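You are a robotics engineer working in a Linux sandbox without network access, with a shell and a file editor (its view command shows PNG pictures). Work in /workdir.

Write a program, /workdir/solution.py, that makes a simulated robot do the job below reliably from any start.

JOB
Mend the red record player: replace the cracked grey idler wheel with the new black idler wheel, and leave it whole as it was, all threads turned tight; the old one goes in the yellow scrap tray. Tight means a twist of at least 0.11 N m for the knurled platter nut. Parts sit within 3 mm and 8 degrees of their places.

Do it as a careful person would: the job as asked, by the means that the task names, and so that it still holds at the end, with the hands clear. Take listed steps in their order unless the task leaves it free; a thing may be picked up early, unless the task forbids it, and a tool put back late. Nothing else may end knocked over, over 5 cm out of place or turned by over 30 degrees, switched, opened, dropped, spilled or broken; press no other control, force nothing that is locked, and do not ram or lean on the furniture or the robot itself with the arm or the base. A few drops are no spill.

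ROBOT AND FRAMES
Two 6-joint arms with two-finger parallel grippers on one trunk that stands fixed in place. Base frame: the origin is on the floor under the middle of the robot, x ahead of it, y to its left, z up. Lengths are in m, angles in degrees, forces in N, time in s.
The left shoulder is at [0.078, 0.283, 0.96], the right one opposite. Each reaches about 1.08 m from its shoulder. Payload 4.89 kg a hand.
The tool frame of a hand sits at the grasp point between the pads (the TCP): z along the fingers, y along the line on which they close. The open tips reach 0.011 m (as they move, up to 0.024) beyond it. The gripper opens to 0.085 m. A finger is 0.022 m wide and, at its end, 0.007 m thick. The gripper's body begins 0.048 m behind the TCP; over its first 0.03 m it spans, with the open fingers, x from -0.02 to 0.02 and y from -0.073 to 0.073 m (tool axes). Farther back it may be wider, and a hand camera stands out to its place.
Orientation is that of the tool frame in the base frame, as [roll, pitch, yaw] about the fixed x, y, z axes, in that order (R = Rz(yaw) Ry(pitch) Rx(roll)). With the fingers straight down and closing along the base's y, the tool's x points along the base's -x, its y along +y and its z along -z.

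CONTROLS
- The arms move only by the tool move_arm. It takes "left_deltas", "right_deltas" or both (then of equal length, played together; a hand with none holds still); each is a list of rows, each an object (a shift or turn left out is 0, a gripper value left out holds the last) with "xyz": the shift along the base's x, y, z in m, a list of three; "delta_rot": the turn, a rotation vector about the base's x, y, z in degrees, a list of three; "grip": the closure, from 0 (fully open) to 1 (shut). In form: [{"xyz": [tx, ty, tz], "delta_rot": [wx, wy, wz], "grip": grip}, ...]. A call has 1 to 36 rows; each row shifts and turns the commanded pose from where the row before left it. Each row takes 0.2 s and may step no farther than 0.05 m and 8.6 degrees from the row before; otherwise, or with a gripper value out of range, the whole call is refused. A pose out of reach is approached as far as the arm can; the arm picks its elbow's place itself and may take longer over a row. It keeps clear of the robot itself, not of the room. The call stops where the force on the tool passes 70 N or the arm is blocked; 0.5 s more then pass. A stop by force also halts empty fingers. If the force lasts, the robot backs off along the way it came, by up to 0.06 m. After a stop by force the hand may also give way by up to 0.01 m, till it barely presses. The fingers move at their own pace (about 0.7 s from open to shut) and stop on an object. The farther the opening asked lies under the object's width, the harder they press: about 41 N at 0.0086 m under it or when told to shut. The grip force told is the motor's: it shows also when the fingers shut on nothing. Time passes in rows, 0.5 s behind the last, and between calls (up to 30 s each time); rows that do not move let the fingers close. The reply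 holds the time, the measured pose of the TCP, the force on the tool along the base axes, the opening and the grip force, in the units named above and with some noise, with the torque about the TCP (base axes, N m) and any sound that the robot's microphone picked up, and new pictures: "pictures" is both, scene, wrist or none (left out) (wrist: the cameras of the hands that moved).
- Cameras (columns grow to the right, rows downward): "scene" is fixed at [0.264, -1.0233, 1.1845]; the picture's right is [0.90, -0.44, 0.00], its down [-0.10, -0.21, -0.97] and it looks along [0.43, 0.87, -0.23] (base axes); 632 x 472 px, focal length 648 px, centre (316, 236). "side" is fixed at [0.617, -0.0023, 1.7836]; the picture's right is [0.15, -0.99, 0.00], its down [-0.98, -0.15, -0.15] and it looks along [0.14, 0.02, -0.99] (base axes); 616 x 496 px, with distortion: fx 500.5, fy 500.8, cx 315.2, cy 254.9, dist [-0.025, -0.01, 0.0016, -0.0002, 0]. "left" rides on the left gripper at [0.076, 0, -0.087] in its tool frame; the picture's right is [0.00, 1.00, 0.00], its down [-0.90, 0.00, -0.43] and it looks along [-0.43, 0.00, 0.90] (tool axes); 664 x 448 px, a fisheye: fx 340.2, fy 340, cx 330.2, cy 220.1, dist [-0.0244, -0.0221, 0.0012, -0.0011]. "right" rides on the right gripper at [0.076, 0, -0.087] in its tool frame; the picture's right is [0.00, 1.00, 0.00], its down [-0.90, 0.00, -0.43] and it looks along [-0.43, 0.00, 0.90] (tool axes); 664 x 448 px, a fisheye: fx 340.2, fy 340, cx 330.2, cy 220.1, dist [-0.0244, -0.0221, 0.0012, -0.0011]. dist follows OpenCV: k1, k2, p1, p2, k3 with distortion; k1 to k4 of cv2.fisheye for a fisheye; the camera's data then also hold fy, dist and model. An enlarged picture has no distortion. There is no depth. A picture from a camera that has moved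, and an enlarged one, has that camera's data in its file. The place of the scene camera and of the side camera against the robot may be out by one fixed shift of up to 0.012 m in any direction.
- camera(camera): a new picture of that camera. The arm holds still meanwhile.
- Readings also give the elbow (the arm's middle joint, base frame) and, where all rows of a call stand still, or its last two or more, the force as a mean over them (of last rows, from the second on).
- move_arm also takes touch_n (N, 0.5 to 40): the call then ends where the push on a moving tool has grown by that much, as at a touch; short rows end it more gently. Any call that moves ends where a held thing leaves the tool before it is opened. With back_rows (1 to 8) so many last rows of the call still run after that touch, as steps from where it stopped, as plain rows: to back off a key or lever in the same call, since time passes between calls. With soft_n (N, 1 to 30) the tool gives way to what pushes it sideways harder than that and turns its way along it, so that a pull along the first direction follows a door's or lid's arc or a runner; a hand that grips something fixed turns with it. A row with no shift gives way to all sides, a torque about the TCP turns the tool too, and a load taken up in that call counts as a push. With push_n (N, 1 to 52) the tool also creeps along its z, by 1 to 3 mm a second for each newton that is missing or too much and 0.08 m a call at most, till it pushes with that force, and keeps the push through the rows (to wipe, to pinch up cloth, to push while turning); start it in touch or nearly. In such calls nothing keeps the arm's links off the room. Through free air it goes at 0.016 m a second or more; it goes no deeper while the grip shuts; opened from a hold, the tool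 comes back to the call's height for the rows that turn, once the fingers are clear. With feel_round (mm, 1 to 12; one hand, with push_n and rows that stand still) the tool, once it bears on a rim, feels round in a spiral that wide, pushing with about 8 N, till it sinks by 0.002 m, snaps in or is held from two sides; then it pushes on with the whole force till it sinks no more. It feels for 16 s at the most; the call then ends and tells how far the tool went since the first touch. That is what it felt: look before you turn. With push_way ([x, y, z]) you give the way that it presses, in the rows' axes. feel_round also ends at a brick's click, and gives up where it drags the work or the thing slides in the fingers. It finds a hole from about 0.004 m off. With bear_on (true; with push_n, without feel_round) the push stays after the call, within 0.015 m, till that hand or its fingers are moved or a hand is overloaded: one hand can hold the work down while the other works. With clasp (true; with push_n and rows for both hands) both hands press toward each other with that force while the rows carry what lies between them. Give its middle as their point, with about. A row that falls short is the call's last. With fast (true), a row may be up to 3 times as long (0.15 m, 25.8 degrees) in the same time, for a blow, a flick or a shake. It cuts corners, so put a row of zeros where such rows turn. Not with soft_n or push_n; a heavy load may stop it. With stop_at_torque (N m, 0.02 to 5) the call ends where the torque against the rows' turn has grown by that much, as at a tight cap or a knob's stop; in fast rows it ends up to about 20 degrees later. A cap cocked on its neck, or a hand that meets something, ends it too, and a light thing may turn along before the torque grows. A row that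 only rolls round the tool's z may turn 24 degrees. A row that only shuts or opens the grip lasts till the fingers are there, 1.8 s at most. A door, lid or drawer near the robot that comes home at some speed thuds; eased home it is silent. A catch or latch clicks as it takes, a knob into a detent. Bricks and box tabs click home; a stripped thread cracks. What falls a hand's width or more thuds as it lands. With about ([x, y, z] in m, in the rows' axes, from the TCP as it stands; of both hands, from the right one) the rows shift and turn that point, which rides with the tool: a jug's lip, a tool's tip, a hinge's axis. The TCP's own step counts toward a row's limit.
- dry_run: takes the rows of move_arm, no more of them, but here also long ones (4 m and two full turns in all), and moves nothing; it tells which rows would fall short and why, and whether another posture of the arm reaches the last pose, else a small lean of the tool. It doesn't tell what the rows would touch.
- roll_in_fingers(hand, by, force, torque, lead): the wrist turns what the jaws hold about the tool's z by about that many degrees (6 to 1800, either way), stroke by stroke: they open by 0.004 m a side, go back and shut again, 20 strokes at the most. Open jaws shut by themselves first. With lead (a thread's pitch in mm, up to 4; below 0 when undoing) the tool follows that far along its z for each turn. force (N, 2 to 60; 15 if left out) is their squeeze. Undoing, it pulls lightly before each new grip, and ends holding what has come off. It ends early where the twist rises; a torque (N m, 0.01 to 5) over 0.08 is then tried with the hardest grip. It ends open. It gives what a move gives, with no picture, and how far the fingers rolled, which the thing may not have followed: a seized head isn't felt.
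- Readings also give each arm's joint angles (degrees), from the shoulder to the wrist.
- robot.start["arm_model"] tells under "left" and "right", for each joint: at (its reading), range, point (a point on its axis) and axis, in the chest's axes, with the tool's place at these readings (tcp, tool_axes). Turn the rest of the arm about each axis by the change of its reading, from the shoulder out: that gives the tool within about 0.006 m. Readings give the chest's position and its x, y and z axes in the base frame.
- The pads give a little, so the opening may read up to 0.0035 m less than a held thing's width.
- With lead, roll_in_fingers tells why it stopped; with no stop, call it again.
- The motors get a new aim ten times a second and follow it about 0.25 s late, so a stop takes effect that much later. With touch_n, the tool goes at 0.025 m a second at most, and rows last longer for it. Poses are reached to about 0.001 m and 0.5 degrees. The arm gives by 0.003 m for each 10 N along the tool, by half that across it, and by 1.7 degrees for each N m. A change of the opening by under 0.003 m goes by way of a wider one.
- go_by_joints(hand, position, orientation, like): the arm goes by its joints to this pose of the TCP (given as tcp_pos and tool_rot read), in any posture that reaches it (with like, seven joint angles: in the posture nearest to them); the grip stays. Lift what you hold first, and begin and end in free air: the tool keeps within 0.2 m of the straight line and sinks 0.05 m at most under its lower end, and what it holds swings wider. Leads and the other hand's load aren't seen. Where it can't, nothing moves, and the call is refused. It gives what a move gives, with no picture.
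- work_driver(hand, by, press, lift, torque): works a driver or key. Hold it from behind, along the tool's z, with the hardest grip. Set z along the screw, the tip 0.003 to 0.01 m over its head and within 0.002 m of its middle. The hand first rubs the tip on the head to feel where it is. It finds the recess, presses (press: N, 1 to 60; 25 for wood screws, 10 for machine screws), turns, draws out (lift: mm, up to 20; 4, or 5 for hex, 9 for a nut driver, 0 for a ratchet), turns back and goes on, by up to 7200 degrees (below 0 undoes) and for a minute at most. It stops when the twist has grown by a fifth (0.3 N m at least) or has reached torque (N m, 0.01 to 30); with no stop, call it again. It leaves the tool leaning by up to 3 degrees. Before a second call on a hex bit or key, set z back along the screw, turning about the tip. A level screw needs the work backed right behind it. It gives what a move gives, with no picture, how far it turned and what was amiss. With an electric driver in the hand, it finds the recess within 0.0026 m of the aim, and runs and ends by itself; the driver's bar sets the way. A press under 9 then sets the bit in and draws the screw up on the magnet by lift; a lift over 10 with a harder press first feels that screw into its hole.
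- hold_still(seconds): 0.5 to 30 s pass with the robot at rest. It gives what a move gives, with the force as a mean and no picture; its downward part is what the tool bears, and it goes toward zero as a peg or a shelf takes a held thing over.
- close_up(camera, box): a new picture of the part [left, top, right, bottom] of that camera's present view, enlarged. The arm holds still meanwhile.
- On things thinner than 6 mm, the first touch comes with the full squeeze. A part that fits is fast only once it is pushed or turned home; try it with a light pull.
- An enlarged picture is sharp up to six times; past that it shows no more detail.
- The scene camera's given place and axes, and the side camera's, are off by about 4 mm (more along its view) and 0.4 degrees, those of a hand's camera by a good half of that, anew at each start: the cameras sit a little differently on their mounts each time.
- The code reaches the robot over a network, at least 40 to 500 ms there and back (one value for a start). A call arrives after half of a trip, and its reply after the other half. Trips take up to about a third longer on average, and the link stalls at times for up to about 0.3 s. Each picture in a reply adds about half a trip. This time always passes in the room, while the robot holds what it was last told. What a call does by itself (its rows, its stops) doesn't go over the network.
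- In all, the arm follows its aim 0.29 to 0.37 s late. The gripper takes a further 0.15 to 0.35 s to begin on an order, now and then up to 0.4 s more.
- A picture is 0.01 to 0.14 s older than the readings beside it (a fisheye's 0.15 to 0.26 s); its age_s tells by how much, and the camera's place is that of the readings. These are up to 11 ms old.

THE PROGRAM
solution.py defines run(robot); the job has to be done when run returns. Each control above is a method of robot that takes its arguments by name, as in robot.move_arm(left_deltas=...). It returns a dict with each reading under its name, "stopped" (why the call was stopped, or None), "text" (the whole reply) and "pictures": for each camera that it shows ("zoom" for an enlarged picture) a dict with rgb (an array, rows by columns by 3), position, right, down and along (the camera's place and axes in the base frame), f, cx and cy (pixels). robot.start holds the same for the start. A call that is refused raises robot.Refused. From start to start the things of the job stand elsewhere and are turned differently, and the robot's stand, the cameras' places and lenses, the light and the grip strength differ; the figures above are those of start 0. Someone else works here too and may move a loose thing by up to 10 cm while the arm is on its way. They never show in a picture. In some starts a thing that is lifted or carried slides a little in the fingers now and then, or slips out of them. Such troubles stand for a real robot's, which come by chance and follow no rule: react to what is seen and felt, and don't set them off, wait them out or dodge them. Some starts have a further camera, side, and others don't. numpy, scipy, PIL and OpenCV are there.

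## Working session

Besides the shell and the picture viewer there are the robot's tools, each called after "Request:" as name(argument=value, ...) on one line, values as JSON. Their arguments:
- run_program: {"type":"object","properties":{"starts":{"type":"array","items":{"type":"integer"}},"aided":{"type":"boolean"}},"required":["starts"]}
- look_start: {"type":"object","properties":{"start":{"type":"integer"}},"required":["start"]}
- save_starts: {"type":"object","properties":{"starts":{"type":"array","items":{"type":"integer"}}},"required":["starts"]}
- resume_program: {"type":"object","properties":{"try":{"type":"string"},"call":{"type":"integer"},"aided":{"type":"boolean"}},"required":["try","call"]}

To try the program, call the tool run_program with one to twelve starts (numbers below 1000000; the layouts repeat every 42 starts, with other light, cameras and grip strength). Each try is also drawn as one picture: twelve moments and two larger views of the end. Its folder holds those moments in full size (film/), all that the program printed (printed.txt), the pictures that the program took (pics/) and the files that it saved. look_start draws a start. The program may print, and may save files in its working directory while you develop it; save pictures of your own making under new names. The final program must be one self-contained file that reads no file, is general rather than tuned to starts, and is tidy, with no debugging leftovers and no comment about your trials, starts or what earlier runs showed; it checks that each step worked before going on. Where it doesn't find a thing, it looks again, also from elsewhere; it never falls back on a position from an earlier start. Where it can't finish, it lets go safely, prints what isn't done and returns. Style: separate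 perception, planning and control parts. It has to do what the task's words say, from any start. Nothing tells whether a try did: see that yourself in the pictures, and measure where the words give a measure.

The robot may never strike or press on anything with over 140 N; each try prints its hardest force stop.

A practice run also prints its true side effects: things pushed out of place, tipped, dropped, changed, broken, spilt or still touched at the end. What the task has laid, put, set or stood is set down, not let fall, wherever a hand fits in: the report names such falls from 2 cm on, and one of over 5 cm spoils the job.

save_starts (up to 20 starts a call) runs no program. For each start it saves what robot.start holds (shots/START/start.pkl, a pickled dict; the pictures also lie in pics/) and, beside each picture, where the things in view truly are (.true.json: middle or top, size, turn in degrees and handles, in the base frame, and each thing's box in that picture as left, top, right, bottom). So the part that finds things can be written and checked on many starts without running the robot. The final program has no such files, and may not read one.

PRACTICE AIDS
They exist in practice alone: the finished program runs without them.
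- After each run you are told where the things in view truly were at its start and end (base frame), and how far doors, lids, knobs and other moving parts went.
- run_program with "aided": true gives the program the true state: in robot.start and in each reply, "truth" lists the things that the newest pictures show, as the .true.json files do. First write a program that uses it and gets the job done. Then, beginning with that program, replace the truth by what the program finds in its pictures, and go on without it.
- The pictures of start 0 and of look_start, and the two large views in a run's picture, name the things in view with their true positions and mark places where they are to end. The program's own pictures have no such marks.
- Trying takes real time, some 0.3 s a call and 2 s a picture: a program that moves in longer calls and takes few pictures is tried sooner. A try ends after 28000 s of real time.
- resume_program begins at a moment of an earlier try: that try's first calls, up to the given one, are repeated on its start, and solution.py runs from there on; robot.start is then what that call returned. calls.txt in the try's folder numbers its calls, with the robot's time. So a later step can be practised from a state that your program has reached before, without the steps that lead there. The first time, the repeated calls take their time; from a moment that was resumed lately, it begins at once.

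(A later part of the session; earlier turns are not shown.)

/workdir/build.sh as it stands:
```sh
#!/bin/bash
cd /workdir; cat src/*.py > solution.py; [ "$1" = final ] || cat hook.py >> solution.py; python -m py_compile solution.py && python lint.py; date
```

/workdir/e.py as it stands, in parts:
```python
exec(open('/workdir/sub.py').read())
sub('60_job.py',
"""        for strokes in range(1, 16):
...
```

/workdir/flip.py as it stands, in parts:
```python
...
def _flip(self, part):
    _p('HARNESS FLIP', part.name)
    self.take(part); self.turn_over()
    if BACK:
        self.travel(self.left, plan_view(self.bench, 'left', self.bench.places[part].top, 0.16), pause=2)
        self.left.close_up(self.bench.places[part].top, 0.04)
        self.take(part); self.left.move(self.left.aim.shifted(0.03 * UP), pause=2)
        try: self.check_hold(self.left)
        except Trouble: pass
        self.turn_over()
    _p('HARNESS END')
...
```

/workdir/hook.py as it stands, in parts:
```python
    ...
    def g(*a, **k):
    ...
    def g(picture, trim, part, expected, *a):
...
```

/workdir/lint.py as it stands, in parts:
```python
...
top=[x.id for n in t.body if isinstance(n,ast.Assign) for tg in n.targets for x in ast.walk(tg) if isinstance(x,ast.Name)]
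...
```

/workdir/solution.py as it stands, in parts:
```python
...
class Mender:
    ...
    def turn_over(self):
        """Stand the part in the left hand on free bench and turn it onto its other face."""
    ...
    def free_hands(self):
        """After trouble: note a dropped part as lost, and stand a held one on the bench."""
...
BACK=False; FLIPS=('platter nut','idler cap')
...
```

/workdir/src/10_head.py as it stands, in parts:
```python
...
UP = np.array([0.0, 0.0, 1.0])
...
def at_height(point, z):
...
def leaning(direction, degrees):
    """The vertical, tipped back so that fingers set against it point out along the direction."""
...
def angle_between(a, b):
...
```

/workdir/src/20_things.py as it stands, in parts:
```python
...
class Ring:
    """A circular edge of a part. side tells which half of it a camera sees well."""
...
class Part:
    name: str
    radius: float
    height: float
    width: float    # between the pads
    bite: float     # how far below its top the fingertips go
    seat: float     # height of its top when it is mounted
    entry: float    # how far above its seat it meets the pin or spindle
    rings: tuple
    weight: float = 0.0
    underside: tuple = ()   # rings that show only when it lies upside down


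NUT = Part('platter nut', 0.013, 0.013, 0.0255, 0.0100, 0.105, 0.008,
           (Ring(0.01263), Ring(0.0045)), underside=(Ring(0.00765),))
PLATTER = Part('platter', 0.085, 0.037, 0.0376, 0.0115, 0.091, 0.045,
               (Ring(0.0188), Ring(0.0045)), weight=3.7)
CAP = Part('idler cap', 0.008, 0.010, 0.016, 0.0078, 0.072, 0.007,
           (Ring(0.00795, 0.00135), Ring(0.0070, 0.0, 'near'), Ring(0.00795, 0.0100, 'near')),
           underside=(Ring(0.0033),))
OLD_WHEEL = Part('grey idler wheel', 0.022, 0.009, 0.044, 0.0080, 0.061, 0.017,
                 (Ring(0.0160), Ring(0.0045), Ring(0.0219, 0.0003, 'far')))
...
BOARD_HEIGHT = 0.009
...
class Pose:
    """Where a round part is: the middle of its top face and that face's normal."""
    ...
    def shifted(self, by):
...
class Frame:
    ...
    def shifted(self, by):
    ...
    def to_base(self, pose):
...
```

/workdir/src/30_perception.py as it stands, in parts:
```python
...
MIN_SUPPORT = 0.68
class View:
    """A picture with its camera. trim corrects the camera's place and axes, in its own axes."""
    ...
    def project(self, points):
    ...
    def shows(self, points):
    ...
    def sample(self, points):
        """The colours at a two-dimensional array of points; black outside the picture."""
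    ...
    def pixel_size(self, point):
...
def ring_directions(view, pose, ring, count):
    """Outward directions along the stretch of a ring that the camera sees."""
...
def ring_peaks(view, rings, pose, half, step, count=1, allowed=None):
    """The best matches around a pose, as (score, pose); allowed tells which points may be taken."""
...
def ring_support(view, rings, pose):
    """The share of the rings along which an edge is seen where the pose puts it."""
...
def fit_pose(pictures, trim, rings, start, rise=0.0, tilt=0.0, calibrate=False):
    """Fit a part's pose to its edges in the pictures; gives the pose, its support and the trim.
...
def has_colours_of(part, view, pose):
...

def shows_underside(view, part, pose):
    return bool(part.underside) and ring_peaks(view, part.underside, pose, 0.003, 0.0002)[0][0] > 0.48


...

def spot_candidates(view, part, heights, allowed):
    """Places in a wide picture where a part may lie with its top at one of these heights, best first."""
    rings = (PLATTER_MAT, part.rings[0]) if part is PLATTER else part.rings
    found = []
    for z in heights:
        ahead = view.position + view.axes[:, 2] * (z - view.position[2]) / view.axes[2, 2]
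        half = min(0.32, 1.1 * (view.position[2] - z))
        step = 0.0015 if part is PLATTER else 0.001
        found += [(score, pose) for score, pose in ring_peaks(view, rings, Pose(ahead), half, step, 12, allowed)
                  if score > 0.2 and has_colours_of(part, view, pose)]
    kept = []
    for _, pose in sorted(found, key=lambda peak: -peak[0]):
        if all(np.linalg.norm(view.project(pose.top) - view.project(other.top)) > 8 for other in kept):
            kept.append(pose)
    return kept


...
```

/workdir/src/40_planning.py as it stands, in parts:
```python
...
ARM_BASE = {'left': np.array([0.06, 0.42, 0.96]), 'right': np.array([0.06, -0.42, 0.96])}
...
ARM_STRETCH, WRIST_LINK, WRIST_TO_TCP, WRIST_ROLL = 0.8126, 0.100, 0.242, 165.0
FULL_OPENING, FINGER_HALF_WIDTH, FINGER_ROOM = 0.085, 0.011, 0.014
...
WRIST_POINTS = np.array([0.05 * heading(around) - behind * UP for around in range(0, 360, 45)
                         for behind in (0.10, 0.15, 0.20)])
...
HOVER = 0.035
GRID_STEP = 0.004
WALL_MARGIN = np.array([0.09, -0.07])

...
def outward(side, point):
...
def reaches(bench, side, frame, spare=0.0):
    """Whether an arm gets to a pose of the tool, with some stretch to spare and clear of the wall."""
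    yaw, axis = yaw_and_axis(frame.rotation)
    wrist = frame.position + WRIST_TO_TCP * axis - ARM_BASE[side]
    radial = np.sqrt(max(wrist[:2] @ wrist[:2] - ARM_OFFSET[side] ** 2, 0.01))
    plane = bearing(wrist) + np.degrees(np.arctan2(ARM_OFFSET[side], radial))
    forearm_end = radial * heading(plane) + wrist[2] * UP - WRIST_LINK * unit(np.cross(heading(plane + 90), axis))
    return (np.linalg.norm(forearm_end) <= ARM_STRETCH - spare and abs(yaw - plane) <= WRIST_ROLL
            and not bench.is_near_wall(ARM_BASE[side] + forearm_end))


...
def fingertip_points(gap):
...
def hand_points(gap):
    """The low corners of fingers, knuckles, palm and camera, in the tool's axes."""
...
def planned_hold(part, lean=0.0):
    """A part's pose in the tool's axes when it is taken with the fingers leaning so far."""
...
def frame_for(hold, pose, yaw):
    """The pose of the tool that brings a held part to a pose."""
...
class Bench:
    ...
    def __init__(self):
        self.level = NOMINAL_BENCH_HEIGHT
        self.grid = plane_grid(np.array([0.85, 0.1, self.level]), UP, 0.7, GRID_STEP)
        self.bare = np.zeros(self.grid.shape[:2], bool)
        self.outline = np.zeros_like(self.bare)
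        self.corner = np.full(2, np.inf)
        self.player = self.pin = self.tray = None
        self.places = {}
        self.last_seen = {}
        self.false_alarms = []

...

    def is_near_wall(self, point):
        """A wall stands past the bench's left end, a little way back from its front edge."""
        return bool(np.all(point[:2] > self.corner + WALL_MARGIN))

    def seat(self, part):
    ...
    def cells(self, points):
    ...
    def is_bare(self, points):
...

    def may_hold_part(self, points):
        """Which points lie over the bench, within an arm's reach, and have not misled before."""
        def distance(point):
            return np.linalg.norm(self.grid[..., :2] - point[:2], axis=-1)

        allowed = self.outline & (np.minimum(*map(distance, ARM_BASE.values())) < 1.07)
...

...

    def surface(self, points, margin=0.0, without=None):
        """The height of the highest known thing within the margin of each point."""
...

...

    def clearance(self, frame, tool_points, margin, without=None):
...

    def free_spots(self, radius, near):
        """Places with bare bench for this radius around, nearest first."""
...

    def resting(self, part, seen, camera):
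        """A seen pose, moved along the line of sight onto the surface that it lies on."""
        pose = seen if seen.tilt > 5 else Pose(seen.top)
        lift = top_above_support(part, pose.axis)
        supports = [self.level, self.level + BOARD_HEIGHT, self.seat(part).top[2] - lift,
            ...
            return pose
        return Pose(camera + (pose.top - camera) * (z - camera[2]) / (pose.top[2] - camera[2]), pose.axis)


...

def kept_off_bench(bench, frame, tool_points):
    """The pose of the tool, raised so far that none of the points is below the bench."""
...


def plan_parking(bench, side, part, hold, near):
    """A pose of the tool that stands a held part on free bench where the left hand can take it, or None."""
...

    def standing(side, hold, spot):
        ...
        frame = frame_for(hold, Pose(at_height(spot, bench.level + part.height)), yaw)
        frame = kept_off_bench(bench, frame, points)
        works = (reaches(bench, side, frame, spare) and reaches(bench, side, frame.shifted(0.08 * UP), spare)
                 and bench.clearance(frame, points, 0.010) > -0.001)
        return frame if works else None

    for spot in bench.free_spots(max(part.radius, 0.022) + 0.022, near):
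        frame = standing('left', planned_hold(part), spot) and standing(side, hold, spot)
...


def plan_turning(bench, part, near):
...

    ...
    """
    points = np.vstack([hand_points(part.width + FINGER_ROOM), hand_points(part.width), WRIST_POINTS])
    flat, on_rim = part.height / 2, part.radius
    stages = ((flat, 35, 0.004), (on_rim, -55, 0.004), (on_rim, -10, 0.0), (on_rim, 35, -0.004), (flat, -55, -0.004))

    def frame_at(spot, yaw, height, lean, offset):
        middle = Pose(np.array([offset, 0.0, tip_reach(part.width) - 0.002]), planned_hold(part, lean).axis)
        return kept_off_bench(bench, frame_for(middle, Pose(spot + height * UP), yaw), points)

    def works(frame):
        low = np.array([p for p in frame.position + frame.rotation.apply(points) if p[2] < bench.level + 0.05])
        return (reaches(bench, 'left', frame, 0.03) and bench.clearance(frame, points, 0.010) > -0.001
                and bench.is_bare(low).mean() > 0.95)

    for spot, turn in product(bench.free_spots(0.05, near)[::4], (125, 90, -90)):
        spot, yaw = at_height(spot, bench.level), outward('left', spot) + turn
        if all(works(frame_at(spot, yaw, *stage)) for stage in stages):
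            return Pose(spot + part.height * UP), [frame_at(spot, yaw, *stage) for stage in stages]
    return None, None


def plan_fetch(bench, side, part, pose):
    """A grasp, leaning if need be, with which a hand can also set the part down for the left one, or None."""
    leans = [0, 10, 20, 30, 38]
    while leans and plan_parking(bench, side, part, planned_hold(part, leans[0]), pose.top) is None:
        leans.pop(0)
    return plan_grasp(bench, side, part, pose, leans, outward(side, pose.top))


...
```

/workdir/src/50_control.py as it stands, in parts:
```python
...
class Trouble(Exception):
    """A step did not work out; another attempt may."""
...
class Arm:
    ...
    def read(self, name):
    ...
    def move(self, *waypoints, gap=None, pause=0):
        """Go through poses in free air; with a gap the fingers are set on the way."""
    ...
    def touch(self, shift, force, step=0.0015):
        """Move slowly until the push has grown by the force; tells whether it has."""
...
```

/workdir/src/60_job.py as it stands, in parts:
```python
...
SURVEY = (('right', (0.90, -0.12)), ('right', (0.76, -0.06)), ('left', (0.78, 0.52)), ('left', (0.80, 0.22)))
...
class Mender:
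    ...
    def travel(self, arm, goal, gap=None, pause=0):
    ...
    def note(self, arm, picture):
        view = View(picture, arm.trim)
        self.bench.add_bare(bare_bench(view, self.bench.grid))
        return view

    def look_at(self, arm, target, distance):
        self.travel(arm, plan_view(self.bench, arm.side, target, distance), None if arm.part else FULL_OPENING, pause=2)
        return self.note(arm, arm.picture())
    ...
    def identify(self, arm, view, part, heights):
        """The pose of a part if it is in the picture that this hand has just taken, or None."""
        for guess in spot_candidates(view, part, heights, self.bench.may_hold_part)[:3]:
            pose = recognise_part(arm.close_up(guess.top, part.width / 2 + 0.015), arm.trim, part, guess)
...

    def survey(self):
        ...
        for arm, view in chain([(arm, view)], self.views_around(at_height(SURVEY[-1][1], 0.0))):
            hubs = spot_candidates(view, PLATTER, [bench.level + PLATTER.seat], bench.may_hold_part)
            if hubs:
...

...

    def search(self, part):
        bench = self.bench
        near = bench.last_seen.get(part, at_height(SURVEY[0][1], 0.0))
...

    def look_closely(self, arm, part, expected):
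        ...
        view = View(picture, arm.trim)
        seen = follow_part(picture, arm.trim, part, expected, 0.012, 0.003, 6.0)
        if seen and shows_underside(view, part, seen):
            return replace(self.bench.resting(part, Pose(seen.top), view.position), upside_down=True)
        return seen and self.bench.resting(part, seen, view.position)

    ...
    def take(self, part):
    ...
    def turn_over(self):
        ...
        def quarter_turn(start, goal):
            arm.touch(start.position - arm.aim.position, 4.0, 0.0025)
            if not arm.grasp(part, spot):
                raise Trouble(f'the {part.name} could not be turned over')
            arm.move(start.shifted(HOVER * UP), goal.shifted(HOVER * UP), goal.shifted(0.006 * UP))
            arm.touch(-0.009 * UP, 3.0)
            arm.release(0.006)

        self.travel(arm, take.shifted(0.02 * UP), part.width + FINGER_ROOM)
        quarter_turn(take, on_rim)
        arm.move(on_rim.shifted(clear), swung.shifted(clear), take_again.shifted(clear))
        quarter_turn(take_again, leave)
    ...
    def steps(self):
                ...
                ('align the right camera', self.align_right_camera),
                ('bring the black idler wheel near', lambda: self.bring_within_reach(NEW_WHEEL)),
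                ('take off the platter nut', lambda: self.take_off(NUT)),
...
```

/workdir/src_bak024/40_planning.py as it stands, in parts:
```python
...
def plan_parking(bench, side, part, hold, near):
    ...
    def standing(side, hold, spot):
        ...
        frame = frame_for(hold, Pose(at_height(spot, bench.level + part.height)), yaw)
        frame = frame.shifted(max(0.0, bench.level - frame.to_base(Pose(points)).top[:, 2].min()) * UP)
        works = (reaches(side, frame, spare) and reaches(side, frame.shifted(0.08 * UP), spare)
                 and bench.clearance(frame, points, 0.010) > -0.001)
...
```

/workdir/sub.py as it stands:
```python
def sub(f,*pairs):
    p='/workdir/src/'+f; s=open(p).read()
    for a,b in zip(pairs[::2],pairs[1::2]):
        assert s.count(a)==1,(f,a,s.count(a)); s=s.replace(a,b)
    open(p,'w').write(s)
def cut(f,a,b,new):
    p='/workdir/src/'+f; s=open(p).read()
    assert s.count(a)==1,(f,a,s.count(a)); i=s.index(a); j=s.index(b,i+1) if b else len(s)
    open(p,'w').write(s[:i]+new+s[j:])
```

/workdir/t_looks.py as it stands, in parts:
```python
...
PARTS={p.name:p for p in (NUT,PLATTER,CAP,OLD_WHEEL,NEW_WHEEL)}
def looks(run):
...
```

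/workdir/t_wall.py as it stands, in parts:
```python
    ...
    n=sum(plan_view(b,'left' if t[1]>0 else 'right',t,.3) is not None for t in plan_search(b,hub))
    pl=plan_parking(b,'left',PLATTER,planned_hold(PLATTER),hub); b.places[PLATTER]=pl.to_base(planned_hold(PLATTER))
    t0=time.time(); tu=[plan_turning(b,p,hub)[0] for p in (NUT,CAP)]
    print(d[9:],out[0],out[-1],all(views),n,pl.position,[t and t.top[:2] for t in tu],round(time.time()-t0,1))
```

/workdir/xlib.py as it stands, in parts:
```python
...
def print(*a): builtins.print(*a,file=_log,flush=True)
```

```bash
cd /workdir && grep -h "leant" runs/026_*/log.txt | cut -c1-330; python - <<'EOF'
exec(open('/workdir/sub.py').read())
sub('20_things.py', "    underside: tuple = ()   # rings that show only when it lies upside down\n",
 "    underside: tuple = ()   # its rings when it lies upside down; the first shows only then\n",
 "(Ring(0.01263), Ring(0.0045)), underside=(Ring(0.00765),))", "(Ring(0.01263), Ring(0.0045)), underside=(Ring(0.0076), Ring(0.0050), Ring(0.01263, 0.003)))",
 "underside=(Ring(0.0033),))", "underside=(Ring(0.0033, 0.0016), Ring(0.00795), Ring(0.00795, 0.00865, 'near')))")
cut('30_perception.py', 'def shows_underside(', 'def spot_candidates', '''def either_way_up(view, part, fit):
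    """The pose that fit gives for a part's rings, or for those of its underside if that is what shows."""
    pose = part.underside and fit(part.underside)
    if pose and ring_support(view, part.underside[:1], pose) > MIN_SUPPORT:
        return replace(pose, upside_down=True)
    return fit(part.rings)


def follow_part(picture, trim, part, expected, half, rise, tilt):
    """The pose of a part that is near where it is expected in an enlarged picture, or None."""
    view = View(picture, trim)

    def fit(rings):
        _, start = ring_peaks(view, rings, expected, half, 0.0003)[0]
        pose, support, _ = fit_pose([picture], trim, rings, start, rise, tilt)
        return pose if support > MIN_SUPPORT else None

    return either_way_up(view, part, fit)


def best_fit(picture, trim, rings, guesses):
    """The pose at which rings fit best, starting from guesses that may be tilted wrongly, or None."""
    view = View(picture, trim)
    starts = [ring_peaks(view, rings, guess, 0.010, 0.0005)[0][1] for guess in guesses]
    pose, support, _ = max((fit_pose([picture], trim, rings, start, 0.004, 8.0) for start in starts),
                           key=lambda fit: fit[1] - 0.002 * angle_between(fit[0].axis, guesses[0].axis))
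    return pose if support > MIN_SUPPORT else None


def recognise_part(picture, trim, part, guess):
    """The pose of a part, flat or tilted, if the enlarged picture shows that part and no other; else None."""
    view = View(picture, trim)
    guesses = [guess, *(Pose(guess.top, leaning(direction, 18)) for direction in range(0, 360, 60))]
    pose = either_way_up(view, part, lambda rings: best_fit(picture, trim, rings, guesses))
    return pose if pose and has_colours_of(part, view, pose) else None


def find_held_part(picture, trim, part, expected, closing):
    """The pose of a part between the pads, where it can slide, and turn about the closing line; or None."""
    turns = [Rotation.from_rotvec(tilt * closing, degrees=True) for tilt in (0, -12, 12, -24, 24)]
    pose = best_fit(picture, trim, part.rings, [Pose(expected.top, turn.apply(expected.axis)) for turn in turns])
    return Pose(pose.top, expected.axis) if pose and angle_between(pose.axis, expected.axis) < 3 else pose


''')
sub('40_planning.py', '''    return (np.linalg.norm(forearm_end) <= ARM_STRETCH - spare and abs(yaw - plane) <= WRIST_ROLL
            and not bench.is_near_wall(ARM_BASE[side] + forearm_end))
''', '''    return (np.linalg.norm(forearm_end) <= ARM_STRETCH - spare and abs(yaw - plane) <= WRIST_ROLL
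            and not any(bench.is_near_wall(ARM_BASE[side] + joint, spare) for joint in (wrist, forearm_end)))
''', "np.array([0.09, -0.07])", "np.array([0.10, -0.055])",
'''    def is_near_wall(self, point):
''', '''    def is_near_wall(self, point, spare):
''', 'self.corner + WALL_MARGIN))', 'self.corner + WALL_MARGIN - spare))',
'''        self.player = self.pin = self.tray = None
''', '''        self.player = self.pin = self.tray = self.platter_spot = None
''', '''        pose = seen if seen.tilt > 5 else Pose(seen.top)
''', '''        pose = seen if seen.tilt > 5 else replace(seen, axis=UP)
''', '''        return Pose(camera + (pose.top - camera) * (z - camera[2]) / (pose.top[2] - camera[2]), pose.axis)
''', '''        return replace(pose, top=camera + (pose.top - camera) * (z - camera[2]) / (pose.top[2] - camera[2]))
''', '''                 and bench.clearance(frame, points, 0.010) > -0.001)
        return frame if works''', '''                 and bench.clearance(frame, points, 0.010, without=part) > -0.001)
        return frame if works''', 'bench.free_spots(max(part.radius, 0.022) + 0.022, near)', 'bench.free_spots(part, max(part.radius, 0.022) + 0.022, near)')
cut('40_planning.py', '    def free_spots(', '    def resting', '''    def free_spots(self, part, radius, near):
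        """Places for a part with bare bench for this radius around, nearest first."""
        free = self.bare & (self.surface(self.grid, without=part) <= self.level)
        if self.platter_spot is not None and part is not PLATTER:
            free &= self.distances(self.platter_spot) > PLATTER.radius
        room = cv2.distanceTransform(free.astype(np.uint8), cv2.DIST_L2, 5) * GRID_STEP
        spots = self.grid[::3, ::3][room[::3, ::3] >= radius]
        return spots[np.argsort(np.linalg.norm(spots[:, :2] - near[:2], axis=1))]

''')
cut('40_planning.py', '    def may_hold_part(', '    def surface', '''    def distances(self, point):
        return np.linalg.norm(self.grid[..., :2] - point[:2], axis=-1)

    def may_hold_part(self, points):
        """Which points lie over the bench, within an arm's reach, and have not misled before."""
        allowed = self.outline & (np.minimum(*map(self.distances, ARM_BASE.values())) < 1.07)
        for point in self.false_alarms:
            allowed &= self.distances(point) > 0.012
        return allowed[self.cells(points)]

    def rule_out(self, point, radius):
        self.bare &= self.distances(point) > radius

''')
cut('40_planning.py', '    points = np.vstack([hand_points(part.width + FINGER_ROOM), hand_points(part.width), WRIST_POINTS])', 'def plan_fetch', '''    points = np.vstack([hand_points(part.width + FINGER_ROOM), hand_points(part.width), WRIST_POINTS])
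    taking, swung, leaving = (planned_hold(part, lean).axis for lean in (35, -10, -55))
    flat, on_rim = part.height / 2, part.radius

    def middle(before, after):
        """Where the part's middle is held so that the fingertips just clear the bench at both its heights."""
        tips = fingertip_points(part.width)
        return ((tips @ taking).min() + before - 0.0004) * taking + ((tips @ leaving).min() + after - 0.0004) * leaving

    first, second = middle(flat, on_rim), middle(on_rim, flat)
    stages = ((flat, first, taking), (on_rim, first, leaving), (on_rim, (first + second) / 2, swung),
              (on_rim, second, taking), (flat, second, leaving))

    def works(frame):
        low = np.array([p for p in frame.position + frame.rotation.apply(points) if p[2] < bench.level + 0.05])
        return (reaches(bench, 'left', frame, 0.03) and bench.clearance(frame, points, 0.010) > -0.001
                and bench.is_bare(low).mean() > 0.95)

    for spot, turn in product(bench.free_spots(part, 0.05, near)[::4], (125, 90, -90)):
        spot, yaw = at_height(spot, bench.level), outward('left', spot) + turn
        frames = [frame_for(Pose(held, up), Pose(spot + height * UP), yaw) for height, held, up in stages]
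        if all(map(works, frames)):
            return Pose(spot + part.height * UP), frames
    return None, None


''')
cut('40_planning.py', 'def kept_off_bench', 'def plan_parking', '')
sub('40_planning.py', '''        frame = kept_off_bench(bench, frame, points)
''', '''        frame = frame.shifted(max(0.0, bench.level - frame.to_base(Pose(points)).top[:, 2].min()) * UP)
''')
sub('60_job.py', '''        view = View(picture, arm.trim)
        seen = follow_part(picture, arm.trim, part, expected, 0.012, 0.003, 6.0)
        if seen and shows_underside(view, part, seen):
            return replace(self.bench.resting(part, Pose(seen.top), view.position), upside_down=True)
        return seen and self.bench.resting(part, seen, view.position)
''', '''        seen = follow_part(picture, arm.trim, part, expected, 0.012, 0.003, 6.0)
        return seen and self.bench.resting(part, seen, View(picture, arm.trim).position)
''', '''            arm.touch(start.position - arm.aim.position, 4.0, 0.0025)
''', '''            arm.touch(start.position - arm.aim.position, 6.0, 0.0025)
''', '''            arm.move(start.shifted(HOVER * UP), goal.shifted(HOVER * UP), goal.shifted(0.006 * UP))
            arm.touch(-0.009 * UP, 3.0)
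''', '''            arm.move(start.shifted(HOVER * UP), goal.shifted(HOVER * UP), goal.shifted(clear), pause=2)
            arm.touch(goal.position - arm.aim.position, 6.0)
''', "self.travel(arm, take.shifted(0.02 * UP), part.width + FINGER_ROOM)", "self.travel(arm, take.shifted(0.02 * UP), part.width + FINGER_ROOM, pause=2)",
"take_again.shifted(clear))", "take_again.shifted(clear), pause=2)",
'''    def search(self, part):
''', '''    def reserve_platter_spot(self):
        """Choose where the platter will stand, so that no small part is set down there."""
        frame = plan_parking(self.bench, 'left', PLATTER, planned_hold(PLATTER), self.bench.player.origin)
        if frame is None:
            self.look_at(self.left, at_height(SURVEY[2][1], self.bench.level), 0.28)
            raise Trouble('there is no room for the platter on the bench')
        self.bench.platter_spot = frame.position

    def search(self, part):
''', '''                ('bring the black idler wheel near',''', '''                ('find room for the platter', self.reserve_platter_spot),
                ('bring the black idler wheel near',''')
EOF
./build.sh; cat > t_under.py <<'EOF'
from t_looks import *
import glob,os
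from multiprocessing import Pool
def job(run):
    out=[]
    for l in looks(run):
        if l['part'] not in ('platter nut','idler cap') or l['fn']=='find_held_part': continue
        part=PARTS[l['part']]; exp=Pose(*l['expected'])
        r=follow_part(l['pic'],l['trim'],part,exp,*l['args']) if l['fn']=='follow_part' else recognise_part(l['pic'],l['trim'],part,exp)
        T=[t for t in l['truth'] or [] if t['name'].endswith(part.name.split()[-1]) and 'brass' not in t['name']]
        v=View(l['pic'],l['trim'])
        if r and T:
            err=(r.top-r.axis*part.height/2-T[0]['centre'])*1000
            tell=ring_peaks(v,part.underside[:1],r,0.003,0.0002)[0][0]
            out.append((run,l['call'],part.name,l['fn'],r.upside_down,err,r.tilt,tell,ring_support(v,part.underside if r.upside_down else part.rings,r),ring_support(v,part.underside[:1],r)))
        elif T and np.linalg.norm(exp.top-T[0]['centre'])<0.018: print('MISS',run,l['call'],part.name,l['fn'],(exp.top-T[0]['centre'])*1000)
    return out
runs=[d[5:] for p in sys.argv[1:] for d in sorted(glob.glob('runs/'+p+'_*')) if os.path.exists(d+'/looks.pkl')]
R=sum(Pool(os.cpu_count()).map(job,runs),[])
for r in R:
    if r[4] or r[7]>0.45 or np.abs(r[5]).max()>3.5: print(*r[:6],*['%.2f'%x for x in r[6:]])
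print(len(R),'upright max tell support',sorted(round(r[9],2) for r in R if not r[4])[-5:])
EOF
nproc; time python t_under.py 024 025 026
```

```text
 #138 t297 l 25  F[845.8 495.1 791.3] y95 t28 f [-1.0, -1.0, -0.6] tz 0.0 gap 15.9 stopped in row 19 (left hand): the arm was blocked; the commanded pose is now the measured the left wrist leant on something, up to 56 N | hardest press of base, trunk or arm so far: 38 N | stops so far: 1
unused: [] long lines: [] lines 1464
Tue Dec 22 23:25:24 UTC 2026
2
MISS 025_start5 160 platter nut follow_part [  0.7 -15.3   0.5]
MISS 025_start5 170 platter nut recognise_part [2.3 0.2 5. ]
MISS 025_start5 237 platter nut recognise_part [2.2 1.5 5. ]
MISS 025_start5 298 platter nut recognise_part [3.5 2.5 5. ]
MISS 025_start5 365 platter nut recognise_part [2.3 2.3 5. ]
MISS 025_start5 369 platter nut recognise_part [3.4 2.3 5. ]
MISS 026_start0 145 idler cap follow_part [ 2.  14.3  4.7]
024_start42 13 platter nut follow_part False [ 0.5  1.4 -6. ] 0.00 0.20 0.83 0.00
024_start42 194 platter nut recognise_part True [-0.2  0.2  8. ] 2.66 0.95 0.80 1.00
024_start42 196 platter nut follow_part True [-0.6  2.5  2.2] 2.02 0.92 0.77 0.88
024_start43 107 idler cap follow_part False [-33.8 -39.1  29.6] 3.40 0.23 0.94 0.00
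024_start43 114 idler cap follow_part False [-34.  -42.   30.4] 2.62 0.23 0.92 0.00
024_start43 121 idler cap follow_part False [-34.2 -42.3  30.5] 3.00 0.23 0.94 0.00
024_start43 128 idler cap follow_part False [-34.4 -42.4  30.3] 3.21 0.23 0.95 0.00
024_start43 135 idler cap follow_part False [-34.5 -42.6  30.4] 3.08 0.23 0.96 0.00
024_start45 24 platter nut follow_part False [-0.3 -0.  -4.1] 0.00 0.15 0.84 0.00
024_start46 13 platter nut follow_part False [ 3.5 -1.4 -6.7] 0.00 0.17 0.86 0.00
024_start46 130 idler cap recognise_part False [-1.6  0.1 12.4] 8.90 0.21 0.89 0.00
024_start47 260 platter nut recognise_part False [ 0.7  0.7 -7.3] 34.31 0.18 0.84 0.00
024_start47 268 platter nut recognise_part False [ 3.2  1.4 -5.4] 36.04 0.17 0.82 0.00
024_start47 276 platter nut recognise_part False [ 3.   1.4 -5.5] 35.64 0.16 0.83 0.00
024_start47 284 platter nut recognise_part False [ 4.6  1.5 -7. ] 35.10 0.17 0.80 0.00
024_start47 292 platter nut recognise_part False [ 3.   1.5 -5.1] 35.87 0.17 0.82 0.00
024_start48 266 platter nut recognise_part False [-3.5  2.2 -3.5] 1.91 0.16 0.84 0.00
024_start49 13 platter nut follow_part False [ 1.7  0.9 -3.7] 0.00 0.17 0.87 0.00
024_start49 24 platter nut follow_part False [ 5.3  4.5 -4.9] 0.00 0.16 0.85 0.00
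024_start49 131 idler cap recognise_part False [-4.9 -0.3 13.6] 8.16 0.22 0.87 0.00
024_start49 230 idler cap recognise_part False [-4.7  0.2 12.6] 8.13 0.24 0.87 0.00
025_start0 13 platter nut follow_part False [-1.9  0.7 -3.6] 0.00 0.17 0.84 0.00
025_start0 24 platter nut follow_part False [ 0.8 -3.6 -0.4] 0.00 0.18 0.88 0.00
025_start0 177 platter nut follow_part True [-2.9 -2.1  3.7] 3.48 0.91 0.72 0.78
025_start0 247 idler cap follow_part True [-1.5 -1.1  1. ] 0.58 0.97 0.99 1.00
025_start5 13 platter nut follow_part False [ 2.9  0.8 -4.3] 0.00 0.17 0.88 0.00
025_start5 24 platter nut follow_part False [ 4.   0.9 -2.5] 0.00 0.17 0.88 0.00
026_start0 24 platter nut follow_part False [ 0.6 -3.6 -0.6] 0.00 0.18 0.88 0.00
026_start0 149 idler cap recognise_part True [-1.3 -0.7  1. ] 0.50 0.98 0.98 1.00
026_start0 151 idler cap follow_part True [-1.9 -0.9  1.2] 0.64 0.97 0.99 1.00
026_start0 153 idler cap follow_part True [-1.9 -0.8  1.3] 0.35 0.97 1.00 1.00
026_start0 161 idler cap recognise_part True [-7.3  0.9 29.8] 1.06 0.90 0.69 0.74
026_start0 167 idler cap recognise_part True [-7.1 -1.  19. ] 11.44 0.96 0.74 0.71
026_start0 173 idler cap recognise_part False [-13.5  -1.2  43.7] 11.43 0.50 0.79 0.24
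026_start2 13 platter nut follow_part False [1.3 1.2 4.7] 0.00 0.17 0.85 0.00
026_start2 166 idler cap follow_part True [ 0.7 -1.   0.5] 0.65 0.97 0.98 1.00
026_start2 168 idler cap follow_part True [ 1.3 -0.7  0.2] 0.65 0.97 1.00 1.00
026_start2 211 idler cap follow_part True [ 0.7 -1.3  0.7] 0.61 0.97 1.00 1.00
026_start2 213 idler cap follow_part True [ 0.5 -0.9  0.6] 0.61 0.97 1.00 1.00
026_start23 24 platter nut follow_part False [ 3.   4.4 -2.3] 0.00 0.17 0.88 0.00
026_start23 174 idler cap follow_part True [-1.   1.6 -0.6] 0.41 0.98 0.99 1.00
026_start23 221 platter nut follow_part True [-1.6  1.9  1.7] 0.90 0.84 0.72 1.00
026_start5 13 platter nut follow_part False [ 3.   0.9 -4.3] 0.00 0.17 0.86 0.00
026_start5 24 platter nut follow_part False [ 3.9  1.4 -2.6] 0.00 0.17 0.87 0.00
026_start5 150 idler cap recognise_part True [ 1.4 -0.5  1. ] 0.47 0.97 0.99 1.00
026_start5 156 idler cap recognise_part True [ 1.9 -1.3  0.8] 0.21 0.98 0.99 1.00
026_start5 158 idler cap follow_part True [ 1.5 -0.7  0.4] 0.86 0.98 1.00 1.00
026_start5 160 idler cap follow_part True [ 1.8 -0.6  0.3] 0.62 0.98 1.00 1.00
026_start5 203 idler cap follow_part True [0.9 0.1 0.2] 0.60 0.98 0.95 1.00
026_start9 181 idler cap recognise_part True [-0.4  0.9  1.5] 0.29 0.98 0.99 1.00
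026_start9 183 idler cap follow_part True [0.  1.5 0.8] 0.24 0.97 1.00 1.00
026_start9 185 idler cap follow_part True [-0.3  1.1  1.1] 0.28 0.98 1.00 1.00
026_start9 199 idler cap recognise_part False [-12.4   4.4  41.8] 13.68 0.77 0.70 0.29
026_start9 201 idler cap follow_part True [-0.8  1.6  2.2] 0.39 0.98 0.99 1.00
026_start9 205 idler cap recognise_part True [-6.2  2.8 29.3] 10.69 0.87 0.72 0.81
026_start9 207 idler cap follow_part True [-0.6  1.5  2.7] 0.40 0.98 1.00 1.00
026_start9 211 idler cap recognise_part True [-6.5  2.8 31.7] 10.31 0.84 0.75 0.79
026_start9 213 idler cap follow_part True [-0.7  1.5  2.3] 0.38 0.98 1.00 1.00
193 upright max tell support [np.float64(0.03), np.float64(0.03), np.float64(0.07), np.float64(0.24), np.float64(0.29)]
real	3m12.432s
user	3m53.124s
sys	0m0.896s
```

```bash
cd /workdir && cat > t_urad.py <<'EOF'
from t_looks import *
np.set_printoptions(precision=2,suppress=True,linewidth=220)
S=[('025_start0',177),('026_start23',221),('024_start42',194),('024_start42',196)]
ims=[]
for run,c in S:
    l=[l for l in looks(run) if l['call']==c][-1]; v=View(l['pic'],l['trim'])
    T=[t for t in l['truth'] if t['name']=='knurled platter nut'][0]
    p=Pose(at_height(T['centre'],0.7428))
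    p=ring_peaks(v,NUT.underside[:2],p,0.005,0.0001)[0][1]
    for depth,rs in ((0,np.arange(0.003,0.0095,0.0001)),):
        out=ring_directions(v,p,Ring(0.01,0,'far'),96)
        im=v.sample(p.top-depth*UP+out[:,None]*rs[None,:,None]); g=np.median(np.linalg.norm(np.gradient(im,axis=1),axis=2),axis=0)
        print(run,c,[(round(rs[i]*1000,1),round(g[i],1)) for i in range(1,len(rs)-1) if g[i]>g[i-1] and g[i]>=g[i+1] and g[i]>1.5])
    best=max(((ring_support(v,(Ring(r,d),),p),r,d) for r in np.arange(0.012,0.0133,0.0001) for d in np.arange(0.002,0.005,0.0002)))
    print('  knurl',np.array(best)*[1,1000,1000])
    im=l['pic']['rgb'][...,::-1].copy()
    for r in NUT.underside:
        for q in v.project(p.top-r.depth*UP+r.radius*ring_directions(v,p,r,36)): cv2.circle(im,tuple(np.round(q).astype(int)),2,(0,0,255),-1)
    q=v.project(p.top).astype(int); h=int(0.017/v.pixel_size(p.top))
    ims.append(cv2.resize(cv2.getRectSubPix(im,(2*h,2*h),(float(q[0]),float(q[1]))),(450,450)))
cv2.imwrite('m.png',np.hstack(ims))
EOF
python t_urad.py | sed 's/np.float[0-9]*//g'
```

```text
025_start0 177 [((3.9), (11.7)), ((5.0), (4.2)), ((5.3), (2.5)), ((5.5), (3.0)), ((5.9), (4.0)), ((7.4), (1.5)), ((7.8), (2.2)), ((8.3), (9.8)), ((8.8), (6.1)), ((9.1), (2.8))]
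  knurl [ 0.62 12.7   2.8 ]
026_start23 221 [((3.2), (1.9)), ((3.7), (10.6)), ((3.9), (9.9)), ((4.3), (2.8)), ((4.8), (2.9)), ((5.3), (100.5)), ((7.6), (35.4)), ((7.9), (39.9))]
  knurl [ 0.81 12.3   3.2 ]
024_start42 194 [((3.3), (4.4)), ((3.9), (16.3)), ((5.0), (18.8)), ((5.6), (1.7)), ((7.6), (14.5)), ((7.9), (5.8)), ((8.2), (6.2)), ((9.1), (5.5)), ((9.3), (4.3))]
  knurl [ 0.66 12.5   4.6 ]
024_start42 196 [((3.2), (3.5)), ((3.7), (24.9)), ((5.3), (32.2)), ((7.6), (33.7)), ((8.6), (1.7))]
  knurl [ 0.8 12.4  3.2]
```

View /workdir/m.png

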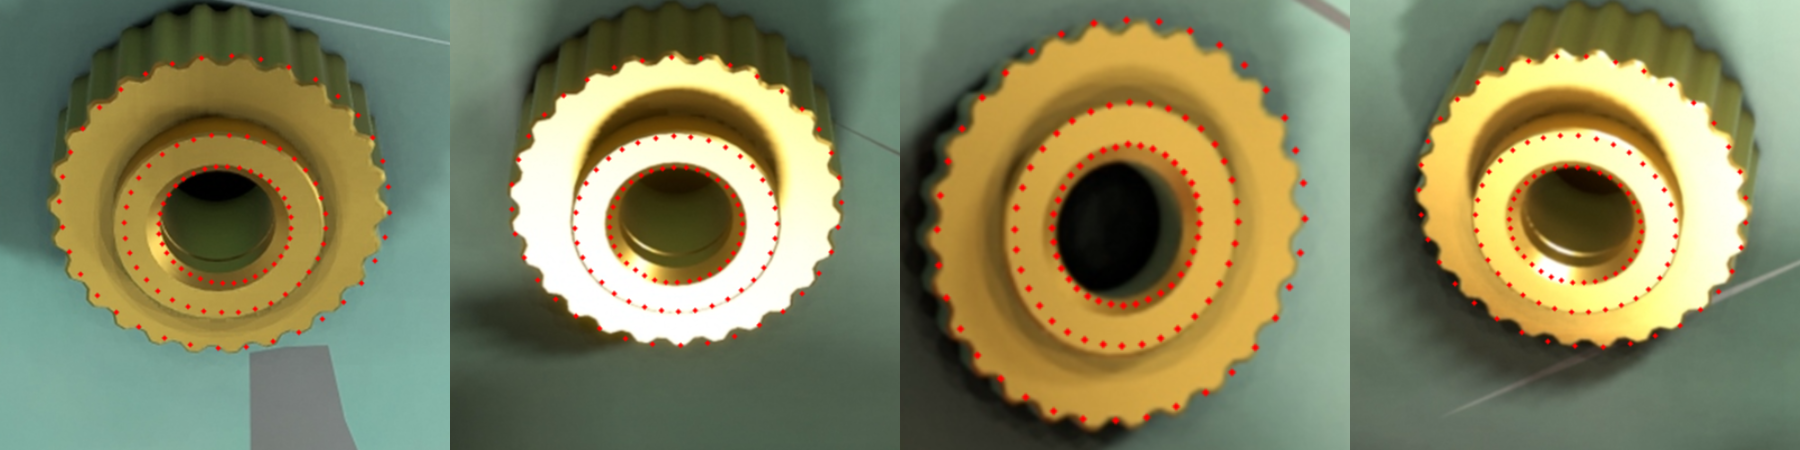

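```bash
cd /workdir && python - <<'EOF'
exec(open('/workdir/sub.py').read())
sub('20_things.py', "Ring(0.0076), Ring(0.0050)", "Ring(0.00775), Ring(0.0053)")
sub('40_planning.py', '''    def may_hold_part(self, points):
        """Which points lie over the bench, within an arm's reach, and have not misled before."""
''', '''    def may_hold(self, part, points):
        """Where a part's top can be: over the bench, within reach, not in mid air, nor where a look misled."""
''', '''        return allowed[self.cells(points)]
''', '''        raised = points[..., 2] > self.level + part.height + BOARD_HEIGHT
        unsupported = self.is_bare(points) & (self.surface(points, part.radius) <= self.level)
        return allowed[self.cells(points)] & ~(raised & unsupported)
''')
sub('30_perception.py', '''def spot_candidates(view, part, heights, allowed):
''', '''def spot_candidates(view, part, heights, may_hold):
''', '''        found += [(score, pose) for score, pose in ring_peaks(view, rings, Pose(ahead), half, step, 12, allowed)
                  if score > 0.2 and has_colours_of(part, view, pose)]
''', '''        peaks = ring_peaks(view, rings, Pose(ahead), half, step, 12, lambda points: may_hold(part, points))
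        found += [(score, pose) for score, pose in peaks if score > 0.2 and has_colours_of(part, view, pose)]
''')
sub('60_job.py', 'heights, self.bench.may_hold_part)', 'heights, self.bench.may_hold)', 'PLATTER.seat], bench.may_hold_part)', 'PLATTER.seat], bench.may_hold)')
EOF
./build.sh; cat > t_u2.py <<'EOF'
from t_looks import *
for run,c in [('025_start0',177),('026_start23',221),('024_start42',194),('024_start42',196)]:
    l=[l for l in looks(run) if l['call']==c][-1]; v=View(l['pic'],l['trim']); exp=Pose(*l['expected'])
    r=follow_part(l['pic'],l['trim'],NUT,exp,*l['args']) if l['fn']=='follow_part' else recognise_part(l['pic'],l['trim'],NUT,exp)
    T=[t for t in l['truth'] if t['name']=='knurled platter nut'][0]
    print(run,c,r.upside_down,(r.top-r.axis*0.0065-T['centre'])*1000,r.tilt,[round(ring_support(v,(g,),r),2) for g in NUT.underside])
EOF
python t_u2.py
python - <<'EOF'
s=open('/workdir/t_wall.py').read()
s=s.replace("    pl=plan_parking(b,'left',PLATTER,planned_hold(PLATTER),hub); b.places[PLATTER]=pl.to_base(planned_hold(PLATTER))","""    b.places.update({p:b.seat(p) for p in (NUT,PLATTER,CAP,OLD_WHEEL)})
    sp=b.free_spots(PLATTER,0.107,hub); ok=[q for q in sp if all(reaches(b,'left',frame_for(planned_hold(PLATTER),Pose(at_height(q,z)),b.work_yaw),0.02) for z in (0.767,0.847))]
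    pl=plan_parking(b,'left',PLATTER,planned_hold(PLATTER),hub); b.platter_spot=pl.position; print(len(sp),len(ok),end=' ')
    pk=[plan_parking(b,'left',p,planned_hold(p),hub) for p in (NUT,CAP)]; print(all(pk),end=' ')""").replace("out[0],out[-1],","out[-1],")
open('/workdir/t_wall.py','w').write(s)
EOF
python t_wall.py
```

```text
unused: [] long lines: [] lines 1466
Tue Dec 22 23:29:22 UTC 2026
025_start0 177 True [-2.5 -1.6  2.2] 0.6862670911778654 [np.float64(1.0), np.float64(0.98), np.float64(0.65)]
026_start23 221 True [-0.1  1.6 -0.8] 0.46106268063449957 [np.float64(1.0), np.float64(1.0), np.float64(0.64)]
024_start42 194 True [0.3 0.8 2.3] 2.291878781811383 [np.float64(1.0), np.float64(0.91), np.float64(0.7)]
024_start42 196 True [0.3 1.5 0. ] 0.5947812853531493 [np.float64(0.98), np.float64(1.0), np.float64(0.65)]
221 160 True start0 [0.61  0.704] True 13 [0.714 0.444 0.778] [array([0.846, 0.42 ]), array([0.81, 0.54])] 0.5
448 222 True start1 [0.666 0.8  ] True 13 [0.93  0.492 0.778] [array([0.714, 0.444]), array([0.714, 0.444])] 0.2
165 93 True start44 [0.666 0.608] True 13 [0.774 0.372 0.778] [array([0.714, 0.   ]), array([0.714, 0.   ])] 0.3
331 243 True start3 [0.61  0.708] True 13 [0.762 0.408 0.778] [array([0.678, 0.528]), array([0.678, 0.528])] 0.5
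369 206 True start4 [0.666 0.656] True 13 [0.846 0.372 0.778] [array([0.714, 0.156]), array([0.726, 0.12 ])] 0.1
207 141 True start5 [0.614 0.656] True 13 [0.798 0.408 0.778] [array([0.666, 0.372]), array([0.666, 0.036])] 0.5
233 177 True start6 [0.61 0.66] True 13 [0.714 0.36  0.778] [array([0.81 , 0.468]), array([0.81 , 0.456])] 1.6
171 130 True start7 [0.666 0.708] True 13 [0.93  0.456 0.778] [array([0.714, 0.384]), array([0.714, 0.384])] 0.5
369 266 True start8 [0.61  0.704] True 13 [0.726 0.348 0.778] [array([ 0.666, -0.048]), array([0.666, 0.024])] 0.9
227 149 True start9 [0.614 0.66 ] True 13 [0.906 0.384 0.778] [array([0.666, 0.288]), array([0.666, 0.288])] 0.4
394 163 True start10 [0.666 0.66 ] True 13 [0.774 0.36  0.778] [array([0.714, 0.204]), array([0.714, 0.204])] 0.2
355 206 True start11 [0.666 0.696] True 13 [0.774 0.384 0.778] [array([0.81 , 0.516]), array([0.81 , 0.516])] 0.4
189 122 True start12 [0.614 0.608] True 13 [0.75  0.36  0.778] [array([0.666, 0.468]), array([0.666, 0.468])] 0.6
296 223 True start13 [0.614 0.704] True 13 [0.918 0.372 0.778] [array([0.666, 0.324]), array([0.666, 0.324])] 0.5
339 225 True start14 [0.61  0.756] True 13 [0.726 0.42  0.778] [array([0.774, 0.552]), array([0.774, 0.552])] 0.4
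287 129 True start15 [0.666 0.652] True 13 [0.942 0.396 0.778] [array([0.738, 0.288]), array([0.738, 0.288])] 0.2
259 175 True start58 [0.614 0.708] True 13 [0.894 0.432 0.778] [array([0.678, 0.228]), array([0.678, 0.228])] 0.2
309 201 True start17 [0.614 0.708] True 13 [0.858 0.372 0.778] [array([0.678, 0.156]), array([0.678, 0.156])] 0.2
107 24 True start18 [0.67  0.604] True 13 [0.774 0.432 0.778] [array([0.714, 0.204]), array([0.714, 0.168])] 0.2
334 190 True start19 [0.666 0.66 ] True 13 [0.846 0.384 0.778] [array([0.714, 0.348]), array([0.714, 0.348])] 0.2
351 237 True start20 [0.662 0.708] True 13 [0.918 0.396 0.778] [array([0.75 , 0.156]), array([0.762, 0.132])] 0.2
290 165 True start21 [0.614 0.8  ] True 13 [0.882 0.552 0.778] [array([0.726, 0.576]), array([0.726, 0.576])] 0.3
309 231 True start22 [0.61  0.704] True 13 [0.75  0.384 0.778] [array([0.81 , 0.516]), array([0.81 , 0.516])] 0.6
202 125 True start23 [0.67  0.608] True 13 [0.93  0.36  0.778] [array([0.726, 0.204]), array([0.738, 0.204])] 0.1
383 252 True start24 [0.61  0.708] True 13 [0.87  0.372 0.778] [array([0.678, 0.288]), array([0.678, 0.288])] 0.2
350 239 True start25 [0.666 0.8  ] True 13 [0.786 0.468 0.778] [array([0.714, 0.216]), array([0.726, 0.264])] 0.2
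277 202 True start26 [0.614 0.712] True 13 [0.726 0.372 0.778] [array([0.81 , 0.504]), array([0.822, 0.48 ])] 0.6
194 61 True start27 [0.714 0.76 ] True 13 [0.87  0.528 0.778] [array([0.762, 0.612]), array([0.762, 0.228])] 0.3
312 170 True start28 [0.614 0.66 ] True 13 [0.762 0.396 0.778] [array([0.678, 0.504]), array([0.678, 0.504])] 0.5
396 289 True start29 [0.614 0.704] True 13 [0.786 0.36  0.778] [array([0.702, 0.468]), array([0.702, 0.468])] 0.4
278 169 True start30 [0.614 0.712] True 13 [0.894 0.432 0.778] [array([0.702, 0.276]), array([0.714, 0.288])] 0.2
333 237 True start31 [0.61 0.66] True 13 [0.834 0.348 0.778] [array([0.666, 0.216]), array([0.666, 0.168])] 0.2
```

```bash
cd /workdir && python - <<'EOF'
exec(open('/workdir/sub.py').read())
sub('40_planning.py', '''    for spot in bench.free_spots(part, max(part.radius, 0.022) + 0.022, near):
''', '''    for spot in chain(*(bench.free_spots(part, max(part.radius, 0.022) + room, near) for room in (0.022, 0.008))):
''')
s=open('/workdir/flip.py').read()
s=s.replace("    self.take(part); self.turn_over()\n    if BACK","    self.take(part)\n    try: self.turn_over()\n    except Trouble: self.free_hands()\n    if BACK")
open('/workdir/flip.py','w').write(s)
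EOF
./build.sh; echo "BACK=False; FLIPS=('platter nut','idler cap')" >> solution.py; cat flip.py >> solution.py
cat > rep.sh <<'EOF'
#!/bin/bash
cd /workdir; n=${1:-$(ls runs | tail -1 | cut -c1-3)}
for d in runs/${n}_*; do echo "== ${d#runs/}: $(grep -h "TROUBLE\|leant\|INJECT\|Error" $d/log.txt | sed 's/^ *//; s/!! TROUBLE the //; s/@call /@/; s/^\(#[0-9]*\).*\(the [a-z]* [a-z]* leant[^|]*\).*/\1 \2/; s/INJECT \([a-z ]*\) P.*/[\1]/' | cut -c1-70 | tr '\n' ';')"; done
EOF
```

```text
unused: [] long lines: [] lines 1466
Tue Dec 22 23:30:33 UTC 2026
```

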